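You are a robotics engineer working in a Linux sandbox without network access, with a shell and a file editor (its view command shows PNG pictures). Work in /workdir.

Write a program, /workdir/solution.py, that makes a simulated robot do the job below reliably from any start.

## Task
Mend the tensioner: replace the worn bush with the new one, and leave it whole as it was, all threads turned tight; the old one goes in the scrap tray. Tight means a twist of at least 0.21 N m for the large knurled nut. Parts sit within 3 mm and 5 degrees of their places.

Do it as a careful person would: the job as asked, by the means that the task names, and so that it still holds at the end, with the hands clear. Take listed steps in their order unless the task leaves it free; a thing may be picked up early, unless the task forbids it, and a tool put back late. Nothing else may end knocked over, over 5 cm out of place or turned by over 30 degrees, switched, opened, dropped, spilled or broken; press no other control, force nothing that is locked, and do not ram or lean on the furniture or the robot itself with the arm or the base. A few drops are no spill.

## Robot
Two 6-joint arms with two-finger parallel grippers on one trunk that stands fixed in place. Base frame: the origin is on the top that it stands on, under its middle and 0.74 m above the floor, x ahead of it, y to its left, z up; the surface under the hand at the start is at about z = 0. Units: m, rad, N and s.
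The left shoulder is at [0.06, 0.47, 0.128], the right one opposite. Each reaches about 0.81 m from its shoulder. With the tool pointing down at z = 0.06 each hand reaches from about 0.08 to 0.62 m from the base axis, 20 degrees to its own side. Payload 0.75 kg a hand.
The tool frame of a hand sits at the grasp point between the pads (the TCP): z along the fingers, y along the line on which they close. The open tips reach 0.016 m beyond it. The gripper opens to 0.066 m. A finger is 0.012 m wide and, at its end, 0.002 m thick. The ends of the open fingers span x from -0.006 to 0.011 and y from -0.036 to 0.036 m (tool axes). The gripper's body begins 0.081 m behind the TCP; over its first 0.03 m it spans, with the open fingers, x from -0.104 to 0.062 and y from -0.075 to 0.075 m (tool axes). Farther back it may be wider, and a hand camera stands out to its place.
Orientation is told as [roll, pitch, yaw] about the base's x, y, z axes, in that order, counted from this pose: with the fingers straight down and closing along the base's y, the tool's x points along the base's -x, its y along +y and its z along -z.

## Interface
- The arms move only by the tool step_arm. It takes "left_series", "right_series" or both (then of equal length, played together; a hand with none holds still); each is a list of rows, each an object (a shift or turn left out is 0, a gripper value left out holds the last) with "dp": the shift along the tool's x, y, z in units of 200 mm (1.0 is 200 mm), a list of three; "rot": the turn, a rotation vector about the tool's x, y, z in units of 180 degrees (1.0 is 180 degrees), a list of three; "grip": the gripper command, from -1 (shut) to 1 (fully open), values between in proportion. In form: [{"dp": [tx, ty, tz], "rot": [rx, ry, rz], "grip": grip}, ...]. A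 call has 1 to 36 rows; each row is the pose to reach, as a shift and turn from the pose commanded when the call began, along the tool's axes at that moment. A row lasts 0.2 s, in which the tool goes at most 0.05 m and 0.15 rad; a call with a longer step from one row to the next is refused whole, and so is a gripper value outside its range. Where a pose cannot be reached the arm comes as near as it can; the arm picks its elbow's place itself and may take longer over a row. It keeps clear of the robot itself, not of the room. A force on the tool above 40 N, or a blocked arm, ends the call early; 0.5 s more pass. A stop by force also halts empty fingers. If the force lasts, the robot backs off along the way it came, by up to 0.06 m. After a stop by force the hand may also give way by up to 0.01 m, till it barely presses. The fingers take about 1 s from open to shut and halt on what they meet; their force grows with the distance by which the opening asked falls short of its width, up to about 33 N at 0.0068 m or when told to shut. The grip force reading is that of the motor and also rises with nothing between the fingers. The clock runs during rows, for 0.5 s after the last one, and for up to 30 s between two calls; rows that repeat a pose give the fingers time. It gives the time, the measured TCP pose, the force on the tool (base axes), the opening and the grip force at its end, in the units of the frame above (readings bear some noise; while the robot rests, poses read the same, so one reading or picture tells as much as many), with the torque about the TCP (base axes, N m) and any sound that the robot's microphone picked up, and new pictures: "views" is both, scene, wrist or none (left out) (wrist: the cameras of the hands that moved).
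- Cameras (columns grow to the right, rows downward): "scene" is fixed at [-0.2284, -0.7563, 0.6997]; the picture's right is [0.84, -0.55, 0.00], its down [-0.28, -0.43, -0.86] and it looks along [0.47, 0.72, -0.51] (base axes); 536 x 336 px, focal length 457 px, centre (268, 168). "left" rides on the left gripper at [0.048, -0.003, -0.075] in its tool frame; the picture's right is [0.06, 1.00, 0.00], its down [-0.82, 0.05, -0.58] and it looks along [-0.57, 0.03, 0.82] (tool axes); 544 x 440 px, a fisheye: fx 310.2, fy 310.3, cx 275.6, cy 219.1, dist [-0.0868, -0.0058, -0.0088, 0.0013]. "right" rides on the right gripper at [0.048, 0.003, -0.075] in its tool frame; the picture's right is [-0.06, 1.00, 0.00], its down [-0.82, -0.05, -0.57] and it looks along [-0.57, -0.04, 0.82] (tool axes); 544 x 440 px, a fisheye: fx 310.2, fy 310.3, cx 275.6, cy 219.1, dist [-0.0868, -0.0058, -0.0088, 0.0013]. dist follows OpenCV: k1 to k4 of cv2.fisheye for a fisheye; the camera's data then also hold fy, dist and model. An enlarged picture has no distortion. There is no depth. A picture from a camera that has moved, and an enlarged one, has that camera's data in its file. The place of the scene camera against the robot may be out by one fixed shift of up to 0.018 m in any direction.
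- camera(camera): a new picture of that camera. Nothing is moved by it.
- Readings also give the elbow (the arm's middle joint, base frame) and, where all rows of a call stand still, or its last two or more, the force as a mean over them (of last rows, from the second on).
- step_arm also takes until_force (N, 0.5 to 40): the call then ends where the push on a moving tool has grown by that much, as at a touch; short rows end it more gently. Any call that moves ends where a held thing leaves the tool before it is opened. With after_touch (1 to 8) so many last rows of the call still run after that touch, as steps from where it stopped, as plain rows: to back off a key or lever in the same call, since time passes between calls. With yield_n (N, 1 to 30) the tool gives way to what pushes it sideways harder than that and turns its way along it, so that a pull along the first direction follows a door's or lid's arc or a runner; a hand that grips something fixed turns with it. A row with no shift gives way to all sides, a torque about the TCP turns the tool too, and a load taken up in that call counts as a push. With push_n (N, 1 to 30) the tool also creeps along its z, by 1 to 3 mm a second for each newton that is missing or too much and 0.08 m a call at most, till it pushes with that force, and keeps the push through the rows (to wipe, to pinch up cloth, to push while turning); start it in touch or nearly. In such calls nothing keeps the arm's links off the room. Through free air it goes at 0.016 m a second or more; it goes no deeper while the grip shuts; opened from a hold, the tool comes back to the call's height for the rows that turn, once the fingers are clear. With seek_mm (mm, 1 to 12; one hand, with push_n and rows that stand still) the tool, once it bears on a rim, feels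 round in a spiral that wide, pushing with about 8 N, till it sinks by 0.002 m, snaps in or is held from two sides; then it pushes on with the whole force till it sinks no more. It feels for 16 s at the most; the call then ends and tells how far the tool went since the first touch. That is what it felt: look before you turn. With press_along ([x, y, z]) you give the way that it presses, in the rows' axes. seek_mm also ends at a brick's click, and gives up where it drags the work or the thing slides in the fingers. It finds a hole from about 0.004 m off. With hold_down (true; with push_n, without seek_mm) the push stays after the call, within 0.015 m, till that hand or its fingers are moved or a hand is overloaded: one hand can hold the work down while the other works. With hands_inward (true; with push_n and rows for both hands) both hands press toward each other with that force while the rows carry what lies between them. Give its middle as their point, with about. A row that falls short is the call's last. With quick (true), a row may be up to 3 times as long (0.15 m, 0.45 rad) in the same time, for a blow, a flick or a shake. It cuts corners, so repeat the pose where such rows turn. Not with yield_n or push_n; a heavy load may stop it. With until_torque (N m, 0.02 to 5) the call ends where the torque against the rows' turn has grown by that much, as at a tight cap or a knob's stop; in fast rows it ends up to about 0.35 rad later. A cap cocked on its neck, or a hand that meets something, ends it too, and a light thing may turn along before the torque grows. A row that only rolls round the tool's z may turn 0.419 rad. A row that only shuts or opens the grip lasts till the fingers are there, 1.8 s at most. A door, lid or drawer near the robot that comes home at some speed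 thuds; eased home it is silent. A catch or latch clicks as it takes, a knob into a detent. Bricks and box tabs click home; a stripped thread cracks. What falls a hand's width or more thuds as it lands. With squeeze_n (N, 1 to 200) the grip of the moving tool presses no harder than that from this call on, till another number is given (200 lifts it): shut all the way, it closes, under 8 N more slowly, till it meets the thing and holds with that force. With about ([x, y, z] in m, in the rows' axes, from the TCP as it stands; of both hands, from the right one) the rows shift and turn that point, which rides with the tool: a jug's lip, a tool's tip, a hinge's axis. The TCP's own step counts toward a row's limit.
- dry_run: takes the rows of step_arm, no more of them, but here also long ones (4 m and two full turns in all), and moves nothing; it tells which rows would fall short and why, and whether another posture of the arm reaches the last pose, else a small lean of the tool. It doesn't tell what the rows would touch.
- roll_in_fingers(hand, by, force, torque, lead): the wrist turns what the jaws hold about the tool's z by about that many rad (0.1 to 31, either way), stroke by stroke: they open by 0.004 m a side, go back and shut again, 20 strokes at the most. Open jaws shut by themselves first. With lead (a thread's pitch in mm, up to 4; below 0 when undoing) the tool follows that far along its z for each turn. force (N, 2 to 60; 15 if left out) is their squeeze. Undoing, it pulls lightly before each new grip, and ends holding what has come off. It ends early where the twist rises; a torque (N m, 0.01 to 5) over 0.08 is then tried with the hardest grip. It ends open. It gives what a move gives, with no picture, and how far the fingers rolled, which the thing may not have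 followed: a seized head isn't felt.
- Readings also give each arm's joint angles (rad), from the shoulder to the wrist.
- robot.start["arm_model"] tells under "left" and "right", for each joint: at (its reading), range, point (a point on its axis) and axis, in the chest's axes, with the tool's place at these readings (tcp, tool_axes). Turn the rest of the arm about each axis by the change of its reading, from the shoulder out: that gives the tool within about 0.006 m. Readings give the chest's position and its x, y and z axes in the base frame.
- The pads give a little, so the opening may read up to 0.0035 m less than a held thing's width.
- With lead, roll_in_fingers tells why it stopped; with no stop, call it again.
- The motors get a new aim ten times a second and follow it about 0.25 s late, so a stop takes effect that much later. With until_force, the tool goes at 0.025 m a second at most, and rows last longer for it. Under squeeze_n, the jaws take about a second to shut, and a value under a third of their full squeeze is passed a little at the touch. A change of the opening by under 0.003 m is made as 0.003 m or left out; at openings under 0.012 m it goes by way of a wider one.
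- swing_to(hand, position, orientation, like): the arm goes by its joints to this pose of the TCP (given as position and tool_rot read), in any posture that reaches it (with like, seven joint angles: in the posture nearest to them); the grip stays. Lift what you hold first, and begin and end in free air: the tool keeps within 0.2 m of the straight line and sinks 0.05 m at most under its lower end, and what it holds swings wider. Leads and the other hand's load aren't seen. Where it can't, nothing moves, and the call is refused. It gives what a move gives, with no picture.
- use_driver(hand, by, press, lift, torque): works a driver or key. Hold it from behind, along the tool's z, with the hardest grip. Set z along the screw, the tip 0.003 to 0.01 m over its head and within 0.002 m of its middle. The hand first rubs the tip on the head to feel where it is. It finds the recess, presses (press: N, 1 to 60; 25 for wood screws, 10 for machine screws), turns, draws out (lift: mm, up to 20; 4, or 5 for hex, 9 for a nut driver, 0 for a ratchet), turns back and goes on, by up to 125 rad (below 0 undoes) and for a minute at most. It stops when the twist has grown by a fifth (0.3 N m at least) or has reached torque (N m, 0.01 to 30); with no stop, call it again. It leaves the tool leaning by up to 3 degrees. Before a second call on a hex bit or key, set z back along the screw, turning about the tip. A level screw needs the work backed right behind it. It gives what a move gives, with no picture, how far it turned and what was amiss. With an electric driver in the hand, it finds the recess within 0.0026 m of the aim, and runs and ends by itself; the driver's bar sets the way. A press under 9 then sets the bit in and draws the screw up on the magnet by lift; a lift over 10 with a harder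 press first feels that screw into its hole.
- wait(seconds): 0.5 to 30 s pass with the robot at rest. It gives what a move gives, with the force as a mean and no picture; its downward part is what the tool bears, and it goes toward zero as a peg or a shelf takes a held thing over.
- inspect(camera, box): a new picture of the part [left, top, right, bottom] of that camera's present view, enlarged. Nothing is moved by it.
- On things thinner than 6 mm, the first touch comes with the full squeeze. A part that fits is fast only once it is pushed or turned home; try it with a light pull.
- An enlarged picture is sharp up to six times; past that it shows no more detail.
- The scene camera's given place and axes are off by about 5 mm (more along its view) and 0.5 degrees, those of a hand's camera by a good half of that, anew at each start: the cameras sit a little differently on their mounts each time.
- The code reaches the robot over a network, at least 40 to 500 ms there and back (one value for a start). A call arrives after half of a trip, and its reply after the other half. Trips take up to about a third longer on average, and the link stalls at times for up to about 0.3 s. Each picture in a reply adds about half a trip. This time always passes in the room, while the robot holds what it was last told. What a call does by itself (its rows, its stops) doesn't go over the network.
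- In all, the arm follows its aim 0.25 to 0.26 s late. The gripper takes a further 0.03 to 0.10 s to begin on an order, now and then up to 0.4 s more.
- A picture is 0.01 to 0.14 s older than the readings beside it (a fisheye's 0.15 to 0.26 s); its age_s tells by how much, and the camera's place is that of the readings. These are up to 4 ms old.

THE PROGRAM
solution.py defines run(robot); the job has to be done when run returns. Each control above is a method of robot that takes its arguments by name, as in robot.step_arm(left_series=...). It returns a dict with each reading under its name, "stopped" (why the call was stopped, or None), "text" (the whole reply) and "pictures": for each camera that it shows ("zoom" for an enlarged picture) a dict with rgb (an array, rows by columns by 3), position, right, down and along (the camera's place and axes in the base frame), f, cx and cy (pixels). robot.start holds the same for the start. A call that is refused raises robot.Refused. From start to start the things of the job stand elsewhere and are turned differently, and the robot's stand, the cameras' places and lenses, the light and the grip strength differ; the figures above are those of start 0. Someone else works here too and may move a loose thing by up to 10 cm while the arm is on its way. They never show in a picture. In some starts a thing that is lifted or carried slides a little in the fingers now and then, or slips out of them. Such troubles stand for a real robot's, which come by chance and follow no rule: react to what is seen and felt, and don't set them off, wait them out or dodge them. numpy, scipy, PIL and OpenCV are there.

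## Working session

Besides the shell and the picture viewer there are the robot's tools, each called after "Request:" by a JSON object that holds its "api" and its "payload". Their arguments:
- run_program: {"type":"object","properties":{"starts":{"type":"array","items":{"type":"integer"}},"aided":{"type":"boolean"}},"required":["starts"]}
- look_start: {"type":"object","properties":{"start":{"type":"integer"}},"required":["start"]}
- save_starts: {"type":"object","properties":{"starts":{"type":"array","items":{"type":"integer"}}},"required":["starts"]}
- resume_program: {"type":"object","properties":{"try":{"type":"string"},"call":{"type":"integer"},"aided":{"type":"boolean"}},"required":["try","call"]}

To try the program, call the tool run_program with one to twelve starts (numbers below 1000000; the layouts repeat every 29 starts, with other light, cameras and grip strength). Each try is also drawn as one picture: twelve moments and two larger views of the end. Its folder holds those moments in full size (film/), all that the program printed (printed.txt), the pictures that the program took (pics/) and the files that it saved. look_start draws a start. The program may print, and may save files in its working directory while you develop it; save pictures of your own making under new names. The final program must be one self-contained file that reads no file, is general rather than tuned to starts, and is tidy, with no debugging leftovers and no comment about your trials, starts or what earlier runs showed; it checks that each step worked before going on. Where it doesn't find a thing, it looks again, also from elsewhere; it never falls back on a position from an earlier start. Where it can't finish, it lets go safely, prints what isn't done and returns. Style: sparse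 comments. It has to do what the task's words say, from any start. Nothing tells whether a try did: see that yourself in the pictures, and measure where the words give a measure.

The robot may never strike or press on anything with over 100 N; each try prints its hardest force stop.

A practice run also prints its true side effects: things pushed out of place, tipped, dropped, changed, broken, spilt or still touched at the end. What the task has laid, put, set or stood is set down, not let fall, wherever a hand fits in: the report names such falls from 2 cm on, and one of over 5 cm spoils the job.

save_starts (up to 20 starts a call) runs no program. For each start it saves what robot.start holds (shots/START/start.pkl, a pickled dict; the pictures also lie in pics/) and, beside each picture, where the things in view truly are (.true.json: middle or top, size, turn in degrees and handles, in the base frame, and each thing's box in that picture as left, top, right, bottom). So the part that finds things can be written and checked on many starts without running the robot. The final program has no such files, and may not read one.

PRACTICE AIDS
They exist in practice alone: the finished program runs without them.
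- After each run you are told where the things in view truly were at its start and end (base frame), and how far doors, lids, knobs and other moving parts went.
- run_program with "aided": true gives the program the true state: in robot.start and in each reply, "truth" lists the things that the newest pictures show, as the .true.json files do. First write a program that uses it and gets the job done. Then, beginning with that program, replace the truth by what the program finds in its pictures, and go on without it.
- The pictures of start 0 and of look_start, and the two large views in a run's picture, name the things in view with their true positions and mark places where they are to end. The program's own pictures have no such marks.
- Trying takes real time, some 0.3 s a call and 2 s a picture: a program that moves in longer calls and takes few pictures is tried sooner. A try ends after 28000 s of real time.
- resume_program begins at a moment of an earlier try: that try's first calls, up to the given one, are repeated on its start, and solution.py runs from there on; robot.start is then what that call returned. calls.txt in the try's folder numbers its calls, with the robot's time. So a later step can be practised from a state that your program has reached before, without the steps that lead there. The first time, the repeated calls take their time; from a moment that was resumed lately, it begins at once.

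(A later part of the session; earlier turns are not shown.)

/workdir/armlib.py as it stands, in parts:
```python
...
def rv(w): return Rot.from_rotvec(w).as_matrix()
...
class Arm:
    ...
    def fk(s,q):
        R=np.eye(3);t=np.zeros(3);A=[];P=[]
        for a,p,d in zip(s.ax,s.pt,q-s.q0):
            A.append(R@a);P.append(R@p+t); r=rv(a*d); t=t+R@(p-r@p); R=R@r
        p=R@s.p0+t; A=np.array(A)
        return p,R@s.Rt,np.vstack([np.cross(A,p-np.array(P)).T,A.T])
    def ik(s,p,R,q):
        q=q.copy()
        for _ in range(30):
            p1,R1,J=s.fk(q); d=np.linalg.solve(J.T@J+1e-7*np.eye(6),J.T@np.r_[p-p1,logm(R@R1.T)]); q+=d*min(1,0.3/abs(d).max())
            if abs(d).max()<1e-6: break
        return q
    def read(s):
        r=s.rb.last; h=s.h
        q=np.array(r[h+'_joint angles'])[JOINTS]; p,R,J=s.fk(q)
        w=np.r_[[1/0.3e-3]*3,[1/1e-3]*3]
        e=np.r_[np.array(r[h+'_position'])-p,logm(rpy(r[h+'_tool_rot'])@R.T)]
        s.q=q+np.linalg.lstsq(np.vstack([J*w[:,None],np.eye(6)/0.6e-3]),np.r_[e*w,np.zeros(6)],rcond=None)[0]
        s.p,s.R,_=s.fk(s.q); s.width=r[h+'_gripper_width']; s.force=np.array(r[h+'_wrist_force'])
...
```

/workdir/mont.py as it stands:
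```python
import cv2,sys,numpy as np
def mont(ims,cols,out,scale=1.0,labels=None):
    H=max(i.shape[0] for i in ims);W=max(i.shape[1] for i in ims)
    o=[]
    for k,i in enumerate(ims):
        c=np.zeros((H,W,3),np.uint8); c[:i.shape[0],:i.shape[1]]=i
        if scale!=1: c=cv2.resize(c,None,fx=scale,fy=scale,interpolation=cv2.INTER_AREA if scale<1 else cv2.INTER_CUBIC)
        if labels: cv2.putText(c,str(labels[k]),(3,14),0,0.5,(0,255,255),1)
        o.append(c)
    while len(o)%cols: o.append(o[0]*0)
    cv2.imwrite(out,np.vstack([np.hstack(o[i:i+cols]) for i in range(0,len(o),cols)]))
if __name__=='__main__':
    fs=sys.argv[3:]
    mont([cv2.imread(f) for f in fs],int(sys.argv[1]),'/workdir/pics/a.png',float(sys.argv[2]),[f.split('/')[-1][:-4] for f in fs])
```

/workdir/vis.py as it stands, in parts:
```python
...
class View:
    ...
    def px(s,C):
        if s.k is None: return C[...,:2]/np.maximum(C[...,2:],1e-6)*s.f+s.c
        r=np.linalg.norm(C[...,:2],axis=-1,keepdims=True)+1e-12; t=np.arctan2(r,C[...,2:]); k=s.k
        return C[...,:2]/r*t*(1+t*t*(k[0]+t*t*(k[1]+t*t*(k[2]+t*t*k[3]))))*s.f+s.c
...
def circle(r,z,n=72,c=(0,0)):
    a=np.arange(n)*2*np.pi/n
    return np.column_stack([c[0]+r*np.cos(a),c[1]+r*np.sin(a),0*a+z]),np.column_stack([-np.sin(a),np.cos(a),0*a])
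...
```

```bash
cd /workdir; cat > tru.py <<'E'
import json,glob
def truths(s):
    T={}
    for f in glob.glob(f'/workdir/shots/{s}/pics/*.true.json'):
        d=json.load(open(f)); d=d if isinstance(d,list) else d['things']
        for t in d:
            if 'centre' in t: T[t['name']]=t
    return T
if __name__=='__main__':
  for s in range(29):
    T=truths(s); print(s,[ (n[:6],T[n]['centre'][:2],T[n]['yaw']) for n in ('jockey pulley','new bush','scrap tray','leaflet') if n in T])
E
python3 tru.py; ls runs; python3 mont.py 3 1.2 $(ls -d runs/* | tail -1)/pics/*zoom.png
```

```text
0 [('jockey', [0.16, 0.09], -90.0), ('new bu', [0.075, 0.152], -11.0), ('leafle', [0.462, 0.148], -77.0)]
1 [('jockey', [0.26, 0.09], -90.0), ('new bu', [0.364, 0.068], 170.0), ('scrap ', [0.298, -0.141], -80.0), ('leafle', [0.569, 0.176], -95.0)]
2 [('jockey', [0.26, 0.09], -90.0), ('new bu', [0.135, -0.063], 81.0), ('scrap ', [0.278, -0.234], -118.0), ('leafle', [0.516, 0.009], -88.0)]
3 [('jockey', [0.11, 0.04], -90.0), ('new bu', [0.057, -0.079], -170.0), ('scrap ', [0.177, -0.247], -55.0), ('leafle', [0.432, -0.054], -78.0)]
4 [('jockey', [0.11, 0.04], -90.0), ('new bu', [0.116, -0.085], 50.0), ('scrap ', [0.052, -0.225], 135.0), ('leafle', [0.385, -0.073], -107.0)]
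5 [('jockey', [0.26, 0.09], -90.0), ('new bu', [0.285, -0.107], -45.0), ('scrap ', [0.173, -0.105], -92.0), ('leafle', [0.475, -0.005], -92.0)]
6 [('jockey', [0.21, 0.04], -90.0), ('new bu', [0.152, -0.078], -100.0), ('scrap ', [0.352, -0.051], -100.0), ('leafle', [0.549, 0.035], -89.0)]
7 [('jockey', [0.26, 0.09], -90.0), ('new bu', [0.181, 0.078], -148.0), ('scrap ', [0.33, -0.186], -60.0), ('leafle', [0.577, 0.202], -76.0)]
8 [('jockey', [0.26, 0.09], -90.0), ('new bu', [0.14, 0.011], 70.0), ('scrap ', [0.274, -0.201], -120.0), ('leafle', [0.505, 0.047], -93.0)]
9 [('jockey', [0.16, 0.09], -90.0), ('new bu', [0.075, 0.115], -34.0), ('scrap ', [0.26, -0.106], -61.0), ('leafle', [0.496, 0.04], -96.0)]
10 [('jockey', [0.26, 0.04], -90.0), ('new bu', [0.375, 0.028], 125.0), ('scrap ', [0.246, -0.242], -97.0), ('leafle', [0.52, 0.094], -91.0)]
11 [('jockey', [0.11, -0.01], -90.0), ('new bu', [0.059, -0.097], 48.0)]
12 [('jockey', [0.26, -0.01], -90.0), ('new bu', [0.343, 0.025], -92.0), ('scrap ', [0.353, -0.314], -106.0), ('leafle', [0.592, -0.023], -100.0)]
13 [('jockey', [0.11, 0.09], -90.0), ('new bu', [0.19, 0.052], 89.0), ('leafle', [0.337, 0.061], -89.0)]
14 [('jockey', [0.26, 0.09], -90.0), ('new bu', [0.161, 0.098], 56.0), ('scrap ', [0.233, -0.179], -55.0), ('leafle', [0.518, 0.124], -78.0)]
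15 [('jockey', [0.21, 0.09], -90.0), ('new bu', [0.294, 0.091], -85.0), ('scrap ', [0.299, -0.107], -75.0), ('leafle', [0.459, 0.218], -99.0)]
16 [('jockey', [0.21, 0.04], -90.0), ('new bu', [0.129, -0.014], -30.0), ('scrap ', [0.337, -0.186], -86.0), ('leafle', [0.542, -0.063], -97.0)]
17 [('jockey', [0.21, 0.04], -90.0), ('new bu', [0.193, -0.093], 25.0), ('scrap ', [0.328, -0.223], -102.0), ('leafle', [0.56, 0.002], -93.0)]
18 [('jockey', [0.26, 0.09], -90.0), ('new bu', [0.171, 0.081], 155.0), ('scrap ', [0.325, -0.154], -92.0), ('leafle', [0.571, 0.076], -79.0)]
19 [('jockey', [0.26, 0.09], -90.0), ('new bu', [0.341, 0.122], -171.0), ('scrap ', [0.34, -0.149], -121.0), ('leafle', [0.584, 0.048], -88.0)]
20 [('jockey', [0.16, 0.09], -90.0), ('new bu', [0.275, 0.074], 26.0), ('leafle', [0.426, 0.08], -86.0)]
21 [('jockey', [0.26, 0.04], -90.0), ('new bu', [0.373, -0.011], 19.0), ('scrap ', [0.223, -0.259], -53.0), ('leafle', [0.556, -0.049], -104.0)]
22 [('jockey', [0.26, 0.09], -90.0), ('new bu', [0.159, 0.009], 75.0), ('scrap ', [0.28, -0.209], -126.0), ('leafle', [0.497, 0.194], -78.0)]
23 [('jockey', [0.21, 0.04], -90.0), ('new bu', [0.264, -0.072], -10.0), ('scrap ', [0.074, -0.158], -67.0), ('leafle', [0.478, -0.073], -99.0)]
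24 [('jockey', [0.06, 0.09], -90.0), ('new bu', [0.13, -0.027], -111.0), ('scrap ', [0.115, -0.177], -72.0), ('leafle', [0.399, 0.038], -89.0)]
25 [('jockey', [0.26, 0.09], -90.0), ('new bu', [0.361, 0.022], -32.0), ('scrap ', [0.18, -0.073], -70.0), ('leafle', [0.513, -0.047], -91.0)]
26 [('jockey', [0.16, 0.09], -90.0), ('new bu', [0.3, 0.106], -79.0), ('scrap ', [0.279, -0.08], 49.0), ('leafle', [0.503, 0.048], -87.0)]
27 [('jockey', [0.26, 0.09], -90.0), ('new bu', [0.218, -0.039], -139.0), ('scrap ', [0.365, -0.216], -112.0), ('leafle', [0.555, 0.161], -82.0)]
28 [('jockey', [0.31, 0.04], -90.0), ('new bu', [0.179, -0.05], 35.0), ('scrap ', [0.36, -0.124], 85.0), ('leafle', [0.626, 0.007], -86.0)]
002_start1
004_start14
005_start14
006_start1
006_start14
006_start18
006_start19
007_start14
008_start14
009_start14
010_start14
011_start1
```

View /workdir/pics/a.png

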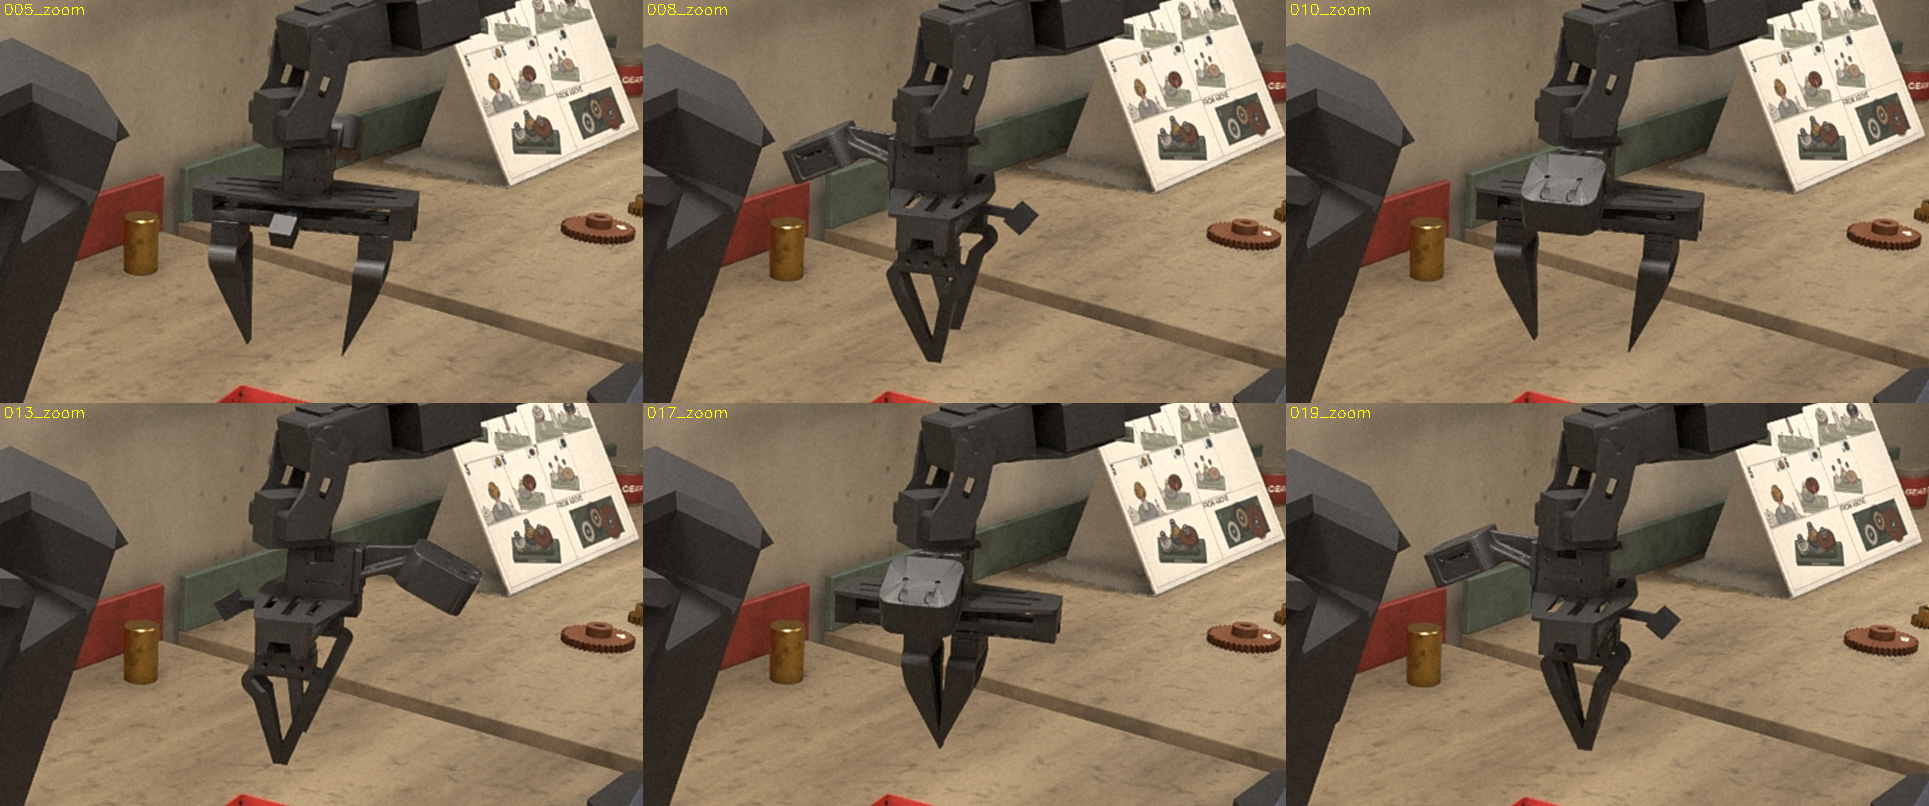

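View /workdir/runs/011_start1/film.png

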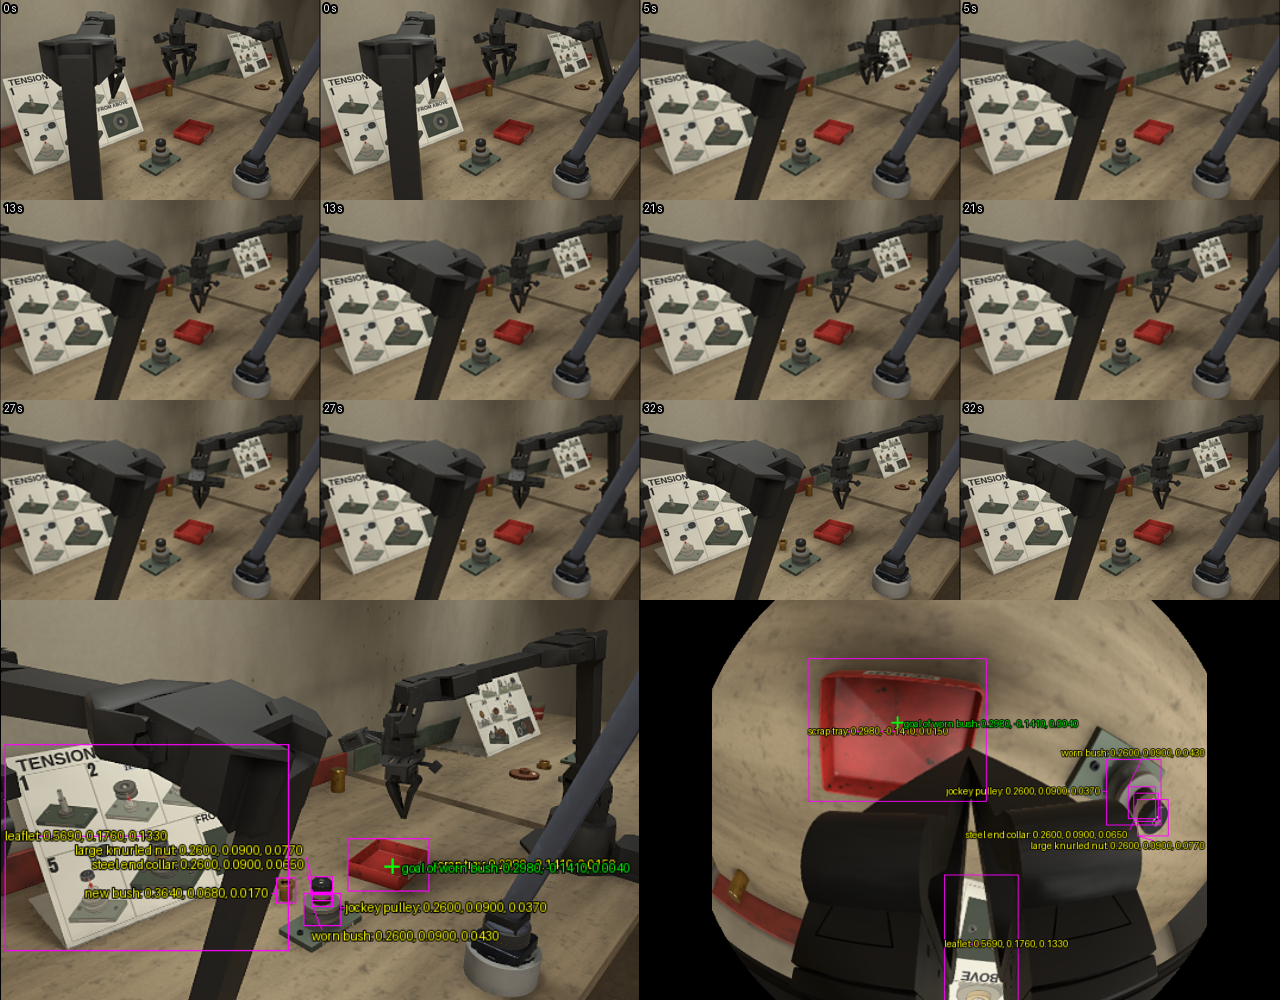

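```bash
cd /workdir
cat > an7.py <<'E'
from armlib import *
class D: pass
X=[];Y=[]
for run in ('010_start14','011_start1','009_start14'):
  log=pickle.load(open(f'runs/{run}/log.pkl','rb')); rb=D(); rb.start=log[0][2]; rb.last=dict(rb.start); As={h:Arm(rb,h) for h in('left','right')}
  X=[];Y=[]
  for n,k,r in log[1:]:
    if n=='step_arm': rb.last.update(r)
    if n=='note' and r[0]=='move':
        A=As[r[1]]; qc,q=r[4],r[5]; J=A.fk(q)[2]; w=np.r_[rb.last[A.h+'_wrist_force'],rb.last[A.h+'_torque']]
        X.append(qc-q);Y.append(-J.T@w)
  X=np.array(X);Y=np.array(Y); print(run,len(X))
  for j in range(6):
    a=np.polyfit(X[:,j],Y[:,j],1); print(j,a,np.std(Y[:,j]-np.polyval(a,X[:,j])),X[:,j].std()*1e3, Y[:,j].std())
E
python3 an7.py
```

```text
010_start14 44
0 [19.731  0.028] 0.20006460033566345 4.981525958904555 0.22290463410728048
1 [14.833 -0.926] 1.6058213553819116 28.637577795546605 1.6610517818939758
2 [8.814 0.147] 1.9467284431962972 45.98422163501462 1.9884767489841966
3 [4.776 0.045] 0.10341686581584707 6.193576525513714 0.10756481025516339
4 [-2.219  0.365] 1.137576480099528 46.79819172790632 1.1423073253932423
5 [-1.252  0.016] 0.03354206154206834 5.453926337655019 0.034230095176715866
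011_start1 8
0 [-12.468  -0.079] 0.17227043369330378 4.5269289225419715 0.18128100752696047
1 [16.49  -0.379] 0.5251616179139525 9.731875835131747 0.5491332861547853
2 [199.44    1.148] 0.8549924486097066 7.803701790883481 1.7757521488263062
3 [ 9.303 -0.036] 0.07992637147778149 5.570711844705885 0.09525781092667114
4 [-246.841    0.676] 0.7309854770537135 3.492946753791338 1.130367611501715
5 [-1.091  0.004] 0.029429649498917444 6.184238098098577 0.03019261421960764
009_start14 0Traceback (most recent call last):
  File "/workdir/an7.py", line 14, in <module>
    a=np.polyfit(X[:,j],Y[:,j],1); print(j,a,np.std(Y[:,j]-np.polyval(a,X[:,j])),X[:,j].std()*1e3, Y[:,j].std())
                 ~^^^^^
IndexError: too many indices for array: array is 1-dimensional, but 2 were indexed
```

```bash
cd /workdir; cat > an7.py <<'E'
from armlib import *
class D: pass
np.set_printoptions(precision=2)
run='010_start14'
log=pickle.load(open(f'runs/{run}/log.pkl','rb')); rb=D(); rb.start=log[0][2]; rb.last=dict(rb.start); A=Arm(rb,'left')
qc=None
for i,(n,k,r) in enumerate(log[1:]):
    if n=='step_arm':
        rb.last.update(r); A.read()
        nx=log[i+2]
        if nx[0]=='note': qc=nx[2][4]; kind='mv'
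        elif qc is not None:
            row=k['left_series'][-1]; p,R,_=A.fk(qc); qc=A.ik(p+R@np.array(row['dp'])*0.2,R@rv(np.array(row['rot'])*np.pi),qc); kind='raw'
        else: continue
        J=A.fk(A.q)[2]; w=np.r_[r['left_wrist_force'],r['left_torque']]
        print(kind,np.round((qc-A.q)*1e3,1),-J.T@w,w[:3])
E
python3 an7.py | head -60
```

```text
mv [-5.5 -7.4  3.9  0.7 -7.   4.8] [-0.08 -1.97 -0.86  0.06  0.27  0.01] [ 0.7 -1.8 -4.3]
mv [-2.8 21.1  9.5 -2.8 -0.2 12.1] [ 0.01  0.49  0.07  0.03 -0.24  0.  ] [-0.4  0.8  1.3]
mv [ 2.5 21.7 -3.9  1.8  0.3  8.7] [ 0.52 -1.15 -2.69  0.26 -1.25 -0.  ] [-2.2  6.9 -3.2]
mv [ 2.7 21.2  0.6  2.1 -3.2  3.8] [ 0.13 -0.99 -2.8   0.09 -1.4   0.04] [-3.3  7.3 -2.9]
mv [ 3.  25.7  5.5  2.4  0.4  7.1] [ 0.14  0.93  0.78  0.11 -0.01 -0.01] [ 0.6 -0.5  2.5]
mv [ 3.4 22.6 -3.1  2.5  1.2 12.4] [ 0.12 -0.83 -3.01  0.13 -1.64  0.04] [-3.8  8.2 -2. ]
mv [ 1.   2.5  3.9 -8.6  2.1 12.4] [ 0.05 -0.42  2.25  0.11  1.53  0.02] [ 5.8 -6.5 -0.8]
mv [  8.   22.5   8.3 -19.2   3.1  23.8] [-0.06  0.9   0.86  0.05  0.03  0.04] [ 0.5 -0.7  2.9]
mv [  2.6   0.3   4.9 -15.4   8.4  14.5] [ 0.06 -0.58  1.83 -0.1   1.37 -0.07] [ 4.5 -5.4 -3.8]
raw [  2.5   7.7   7.4 -15.5   3.7  13.6] [ 0.3  -0.29  0.88  0.02  0.52 -0.08] [ 2.8 -2.3 -1.4]
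raw [  2.4  14.5   9.9 -15.9   3.9  13.8] [ 0.44  0.32  0.99  0.16  0.37 -0.01] [ 2.6 -1.1  0.6]
raw [  2.2  21.8   6.3 -15.6   4.5  14.1] [ 0.22  1.07  0.92  0.04 -0.01 -0.01] [ 0.9 -0.1  3.5]
raw [  1.9  23.5   8.6 -16.    0.   14.2] [ 0.08  0.64  0.39 -0.06 -0.18 -0.03] [0.1 0.1 2.5]
raw [  1.9  24.    4.7 -16.3   4.4  14.4] [-0.    1.04  1.11 -0.03  0.12 -0.03] [ 0.8 -1.1  3.2]
raw [  1.7  22.4   7.1 -16.4   2.2  14.6] [ 0.1   1.1   0.93 -0.01 -0.02 -0.03] [ 0.6 -0.4  3.6]
raw [  1.5  24.8   9.2 -16.7  -2.1  14.7] [-0.16  2.62  0.81 -0.07 -0.68 -0.06] [-2.4  1.8  9.3]
raw [  0.4  32.4  11.6 -14.5 -12.1   8.7] [ 0.31  4.65  0.76  0.15 -1.62 -0.13] [-4.3  5.9 17.2]
raw [-19.5  32.6  10.3 -19.  -19.  -12.2] [-1.57  6.02  0.94 -0.53 -2.17 -0.23] [-10.2   4.   22.5]
mv [  1.8   5.8  -8.6 -19.4   9.3  21.4] [-0.17 -1.54 -1.03 -0.19  0.27 -0.06] [-0.3 -0.7 -5.4]
mv [  4.8   4.1  -7.5 -12.1   5.   10.4] [ 0.14 -1.31 -0.29 -0.02  0.69 -0.02] [ 2.  -1.8 -4.5]
mv [ 2.2 22.  -5.9 -6.   5.4 10.8] [ 0.13 -0.47 -2.64 -0.09 -1.53 -0.02] [-3.7  7.8 -1.2]
mv [-5.7 -4.5  7.1  2.4  1.1  4.8] [ 0.3  -0.4   1.82  0.18  1.63 -0.04] [ 3.9 -6.3 -1.6]
mv [-3.4 -4.4  7.7 -0.   0.5  9.4] [ 0.16 -0.28  2.5   0.14  2.   -0.01] [ 4.7 -8.4 -1.2]
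mv [ 1.1 24.2 11.1 -0.1 -5.2 13.4] [ 0.27  0.91  0.73  0.16 -0.05  0.  ] [ 0.9 -0.4  2.5]
mv [-5.2 25.8  8.1  0.3 -1.2  8.8] [-0.2   1.01  0.9   0.08  0.02  0.11] [ 0.3 -1.1  2.7]
raw [-5.1 25.1  8.1 -0.5  0.8  4.6] [-0.18  2.03  0.77 -0.01 -0.45 -0.01] [-1.2  1.4  5.2]
mv [-3.7 -3.2  1.1 -0.4 -1.6  5.4] [-0.21 -1.51  0.27  0.    0.8   0.03] [ 1.7 -4.2 -3.8]
mv [ 2.1 -6.1 -0.1 -0.4  2.9  5. ] [-0.02 -2.27 -0.76  0.1   0.64  0.03] [ 1.1 -2.1 -5.9]
mv [ 1.9 -4.4  0.2 -2.   0.8  9.2] [-0.27 -1.97 -0.68 -0.03  0.58  0.05] [ 0.5 -2.1 -5.1]
mv [ 1.8 -5.5 -0.4 -3.5 -0.7 10.8] [ 0.14 -1.77 -0.66 -0.02  0.55  0.  ] [ 1.1 -1.4 -4.6]
mv [-0.6  2.5  7.3  1.5  5.5  6.1] [-0.24 -0.12  2.45 -0.04  1.49 -0.  ] [ 3.5 -7.7  0.1]
mv [10.6 19.6  7.5 -4.3  8.1 19. ] [ 0.03  0.85  1.   -0.05  0.07 -0.04] [ 0.5 -0.9  3.3]
mv [ 9.4  3.5 -3.  -3.1  8.  14.1] [ 0.34 -1.33 -0.53  0.09  0.22 -0.04] [ 1.9 -1.1 -5.1]
raw [ 9.1 11.7  0.7 -3.2  6.3 14.4] [-0.13 -0.16  0.05 -0.16 -0.04 -0.04] [-0.2 -0.9 -0.2]
raw [ 8.9 20.1  3.9 -3.4  7.1 14.8] [ 0.1   0.26  0.23  0.03 -0.15  0.01] [0.4 0.1 1.6]
raw [ 9.1 21.4  7.2 -3.7  5.6 14.5] [-0.    0.42  0.36 -0.1  -0.13 -0.05] [-0.1 -0.2  2.1]
raw [ 7.4 23.6  9.1 -3.9  1.  13.6] [ 0.17  0.6   0.37  0.02 -0.21 -0.03] [0.3 0.5 2.9]
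raw [ 5.6 23.2 10.1 -2.4  0.9 10. ] [ 0.12  0.78  0.66  0.01 -0.11 -0.02] [0.4 0.  3.4]
raw [ 5.  22.7  9.4 -2.5  0.6  8.6] [ 0.18  0.67  0.54  0.01 -0.15 -0.07] [0.4 0.1 3.1]
raw [ 4.5 29.   8.8 -2.6 -1.9  9. ] [-0.11  2.87  1.96 -0.1  -0.33 -0.09] [-1.1  0.4 11.7]
raw [ 4.2 37.8  9.5 -2.8 -9.1  8.4] [ 0.25  4.89  2.46  0.02 -0.96 -0.06] [-1.6  4.1 20.5]
raw [22.4 32.   9.4  6.5 -3.1 22.6] [ 1.64  2.93  1.26  0.61 -0.78 -0.  ] [ 3.4  5.7 12.8]
mv [ 10.3  13.  -11.4  -2.   14.   18.1] [ 0.02 -1.07 -0.38  0.08  0.52  0.02] [ 1.1 -1.6 -5.1]
mv [  9.4  13.9 -10.8  -6.8   9.   20.8] [ 0.07 -1.29 -1.1   0.03  0.31  0.01] [ 0.7 -0.6 -5.4]
mv [  1.7  30.  -12.3  -5.3   9.1  14.4] [ 0.17 -0.45 -2.39 -0.03 -1.38  0.01] [-3.1  7.1 -1.1]
mv [-5.2  4.1 -7.  -0.8  2.4  3.9] [ 0.02 -1.7  -0.59  0.04  0.48  0.01] [ 0.9 -1.6 -4.3]
mv [-6.8  1.8  6.6 -0.7 -1.1  2.8] [-0.53 -0.    2.69 -0.2   1.82  0.  ] [ 3.4 -9.4  0. ]
mv [-6.1 -0.2  8.4 -0.3 -3.8  1.3] [-0.31 -0.29  2.09 -0.08  1.52  0.04] [ 3.3 -7.8 -0.6]
mv [-2.8 21.8 16.1 -1.6 -8.5  5.3] [-0.22  1.24  0.79 -0.01 -0.14  0.03] [-0.3 -0.4  3.3]
mv [ 4.3  0.   7.3 -1.8 -2.9 10.2] [ 0.31 -0.32  2.65  0.29  1.84  0.06] [ 5.4 -8.7 -1.8]
raw [ 2.8  1.3  6.7 -1.8 -3.4  7.8] [0.09 0.39 2.31 0.06 1.56 0.02] [ 3.4 -6.1 -0.5]
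mv [ 3.6 -5.5 -2.9 -4.7 -1.7  8.7] [ 0.19 -2.41 -0.04 -0.01  0.88 -0.06] [ 2.8 -4.8 -5.9]
mv [ 2.2 -9.5 -9.5 -3.6  8.7  9.8] [ 0.05 -3.7  -1.36 -0.07  0.88 -0.02] [ 1.6 -2.9 -9.6]
mv [ -2.8 -13.4  -0.8  -0.1  -1.3   7.6] [-0.06 -2.57  0.98  0.09  1.68  0.03] [ 4.4 -8.8 -6.2]
mv [ -1.9 -11.4  -7.8  -1.7   3.6   9.9] [-0.07 -4.2  -1.87 -0.05  0.81 -0.02] [  1.3  -3.  -10.3]
mv [-3.7 21.4 -8.7  1.4 -2.5  9.2] [-0.07 -2.9  -3.87 -0.14 -1.95  0.01] [-3.4  9.1 -5.5]
mv [-3.4 25.9 12.7  4.  -5.8 12.3] [0.29 5.81 4.97 0.21 1.23 0.05] [ 3.2 -6.8 10.8]
mv [ 4.1 29.1 13.8  4.6 -2.7 11.9] [ 0.48  3.07  0.45  0.13 -0.92  0.  ] [-1.1  5.7  6.4]
raw [  3.5  32.8  17.7   6.6 -10.3  10.1] [ 0.48  5.44  2.64  0.19 -0.47  0.02] [ 0.4  1.7 11.2]
raw [  3.4  36.3  21.4   7.  -12.9   8.9] [ 0.21  7.04  3.73  0.1  -0.38  0.01] [ 0.2  0.6 14.4]/workdir/armlib.py:40: RuntimeWarning: divide by zero encountered in scalar divide
  p1,R1,J=s.fk(q); d=np.linalg.solve(J.T@J+1e-7*np.eye(6),J.T@np.r_[p-p1,logm(R@R1.T)]); q+=d*min(1,0.3/abs(d).max())
```

```bash
cd /workdir; cat > an8.py <<'E'
from vis import *
from mont import mont
ims=[]
for s in (1,12,24,10,19,0):
    st=pickle.load(open(f'shots/{s}/start.pkl','rb')); v=View(st['pictures']['scene']); im=v.rgb[...,::-1].copy()
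    def pts(P,c):
        for u in v.px((P-v.p)@v.R): cv2.circle(im,tuple(np.round(u*16).astype(int)),12,c,-1,cv2.LINE_AA,4)
    pts(circle(0.048,0.0,24)[0],(0,255,0)); pts(circle(0.048,0.04,24)[0],(0,255,0))
    for z in np.arange(0.1,0.5,0.08): pts(circle(0.02,z,12,(-(z-0.07)*0.45,0))[0],(0,0,255))
    ims.append(im)
mont(ims,3,'pics/a.png',1.2)
from tru import truths
for s in range(29):
    st=pickle.load(open(f'shots/{s}/start.pkl','rb')); T=truths(s).get('leaflet')
    o=[]
    for h in('left','right'):
        p=np.array(st[h+'_position']); o+=[p,np.round(st[h+'_tool_rot'][2],1)]
        if T:
            a=np.radians(T['yaw']); u=np.array([np.cos(a),np.sin(a)]); n=np.array([-u[1],u[0]]); d=p[:2]-T['centre'][:2]; o.append(np.round([d@u,d@n],2))
    print(s,*o)
E
python3 an8.py
```

```text
0 [0.258 0.329 0.345] 0.0 [-0.22 -0.16] [ 0.395 -0.47   0.203] 0.0 [ 0.59 -0.2 ]
1 [0.348 0.231 0.247] -0.0 [-0.04 -0.22] [ 0.341 -0.092  0.246] 0.0 [ 0.29 -0.2 ]
2 [0.304 0.179 0.247] -0.0 [-0.18 -0.21] [ 0.325 -0.136  0.247] 0.0 [ 0.14 -0.2 ]
3 [0.348 0.058 0.246] -0.0 [-0.13 -0.06] [ 0.352 -0.224  0.247] -0.0 [ 0.15 -0.11]
4 [0.287 0.029 0.246] -0.0 [-0.07 -0.12] [ 0.403 -0.326  0.248] 0.0 [0.24 0.09]
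5 [0.351 0.226 0.247] -0.0 [-0.23 -0.13] [ 0.332 -0.119  0.246] 0.0 [ 0.12 -0.14]
6 [0.308 0.173 0.293] -0.0 [-0.14 -0.24] [ 0.314 -0.16   0.247] 0.0 [ 0.19 -0.24]
7 [0.308 0.173 0.282] -0.0 [-0.04 -0.27] [ 0.341 -0.092  0.246] 0.0 [ 0.23 -0.3 ]
8 [0.322 0.146 0.247] -0.0 [-0.09 -0.19] [ 0.336 -0.107  0.246] 0.0 [ 0.16 -0.16]
9 [0.314 0.277 0.34 ] 0.0 [-0.22 -0.21] [ 0.289 -0.014  0.246] 0.0 [ 0.07 -0.2 ]
10 [0.328 0.129 0.246] -0.0 [-0.03 -0.19] [ 0.31  -0.168  0.247] 0.0 [ 0.27 -0.21]
11 [0.3   0.47  0.325] 0.0 [ 0.292 -0.357  0.35 ] 0.0
12 [0.284 0.048 0.272] -0.0 [-0.02 -0.32] [ 0.306 -0.177  0.247] 0.0 [ 0.2  -0.26]
13 [0.317 0.364 0.294] 0.0 [-0.3  -0.01] [ 0.396 -0.471  0.203] 0.0 [0.53 0.05]
14 [0.412 0.335 0.248] 0.0 [-0.23 -0.06] [ 0.346 -0.066  0.246] 0.0 [ 0.15 -0.21]
15 [0.301 0.185 0.288] -0.0 [ 0.06 -0.15] [ 0.349 -0.05   0.245] 0.0 [ 0.28 -0.07]
16 [0.331 0.121 0.246] -0.0 [-0.16 -0.23] [ 0.329 -0.128  0.247] 0.0 [ 0.09 -0.2 ]
17 [0.345 0.073 0.246] -0.0 [-0.06 -0.22] [ 0.305 -0.179  0.248] 0.0 [ 0.19 -0.25]
18 [0.308 0.175 0.299] -0.0 [-0.15 -0.24] [ 0.28  -0.07   0.283] 0.0 [ 0.09 -0.31]
19 [0.339 0.244 0.27 ] -0.0 [-0.2  -0.24] [ 0.346 -0.072  0.246] 0.0 [ 0.11 -0.24]
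20 [0.309 0.282 0.291] -0.0 [-0.21 -0.1 ] [ 0.396 -0.47   0.203] -0.0 [ 0.55 -0.07]
21 [0.333 0.116 0.246] -0.0 [-0.11 -0.26] [ 0.328 -0.131  0.246] 0.0 [ 0.13 -0.2 ]
22 [0.312 0.165 0.268] -0.0 [-0.01 -0.19] [ 0.34  -0.093  0.246] 0.0 [ 0.25 -0.21]
23 [0.341 0.09  0.246] -0.0 [-0.14 -0.16] [ 0.319 -0.152  0.247] 0.0 [ 0.1  -0.15]
24 [0.297 0.294 0.33 ] -0.0 [-0.26 -0.1 ] [ 0.288 -0.02   0.245] 0.0 [ 0.06 -0.11]
25 [0.352 0.225 0.247] -0.0 [-0.27 -0.17] [ 0.346 -0.069  0.246] 0.0 [ 0.02 -0.17]
26 [0.295 0.297 0.31 ] 0.0 [-0.26 -0.19] [ 0.287 -0.032  0.245] 0.0 [ 0.07 -0.22]
27 [0.324 0.14  0.246] -0.0 [-0.01 -0.23] [ 0.339 -0.097  0.246] 0.0 [ 0.23 -0.25]
28 [0.312 0.165 0.247] -0.0 [-0.18 -0.3 ] [ 0.271 -0.099  0.287] 0.0 [ 0.08 -0.36]
```

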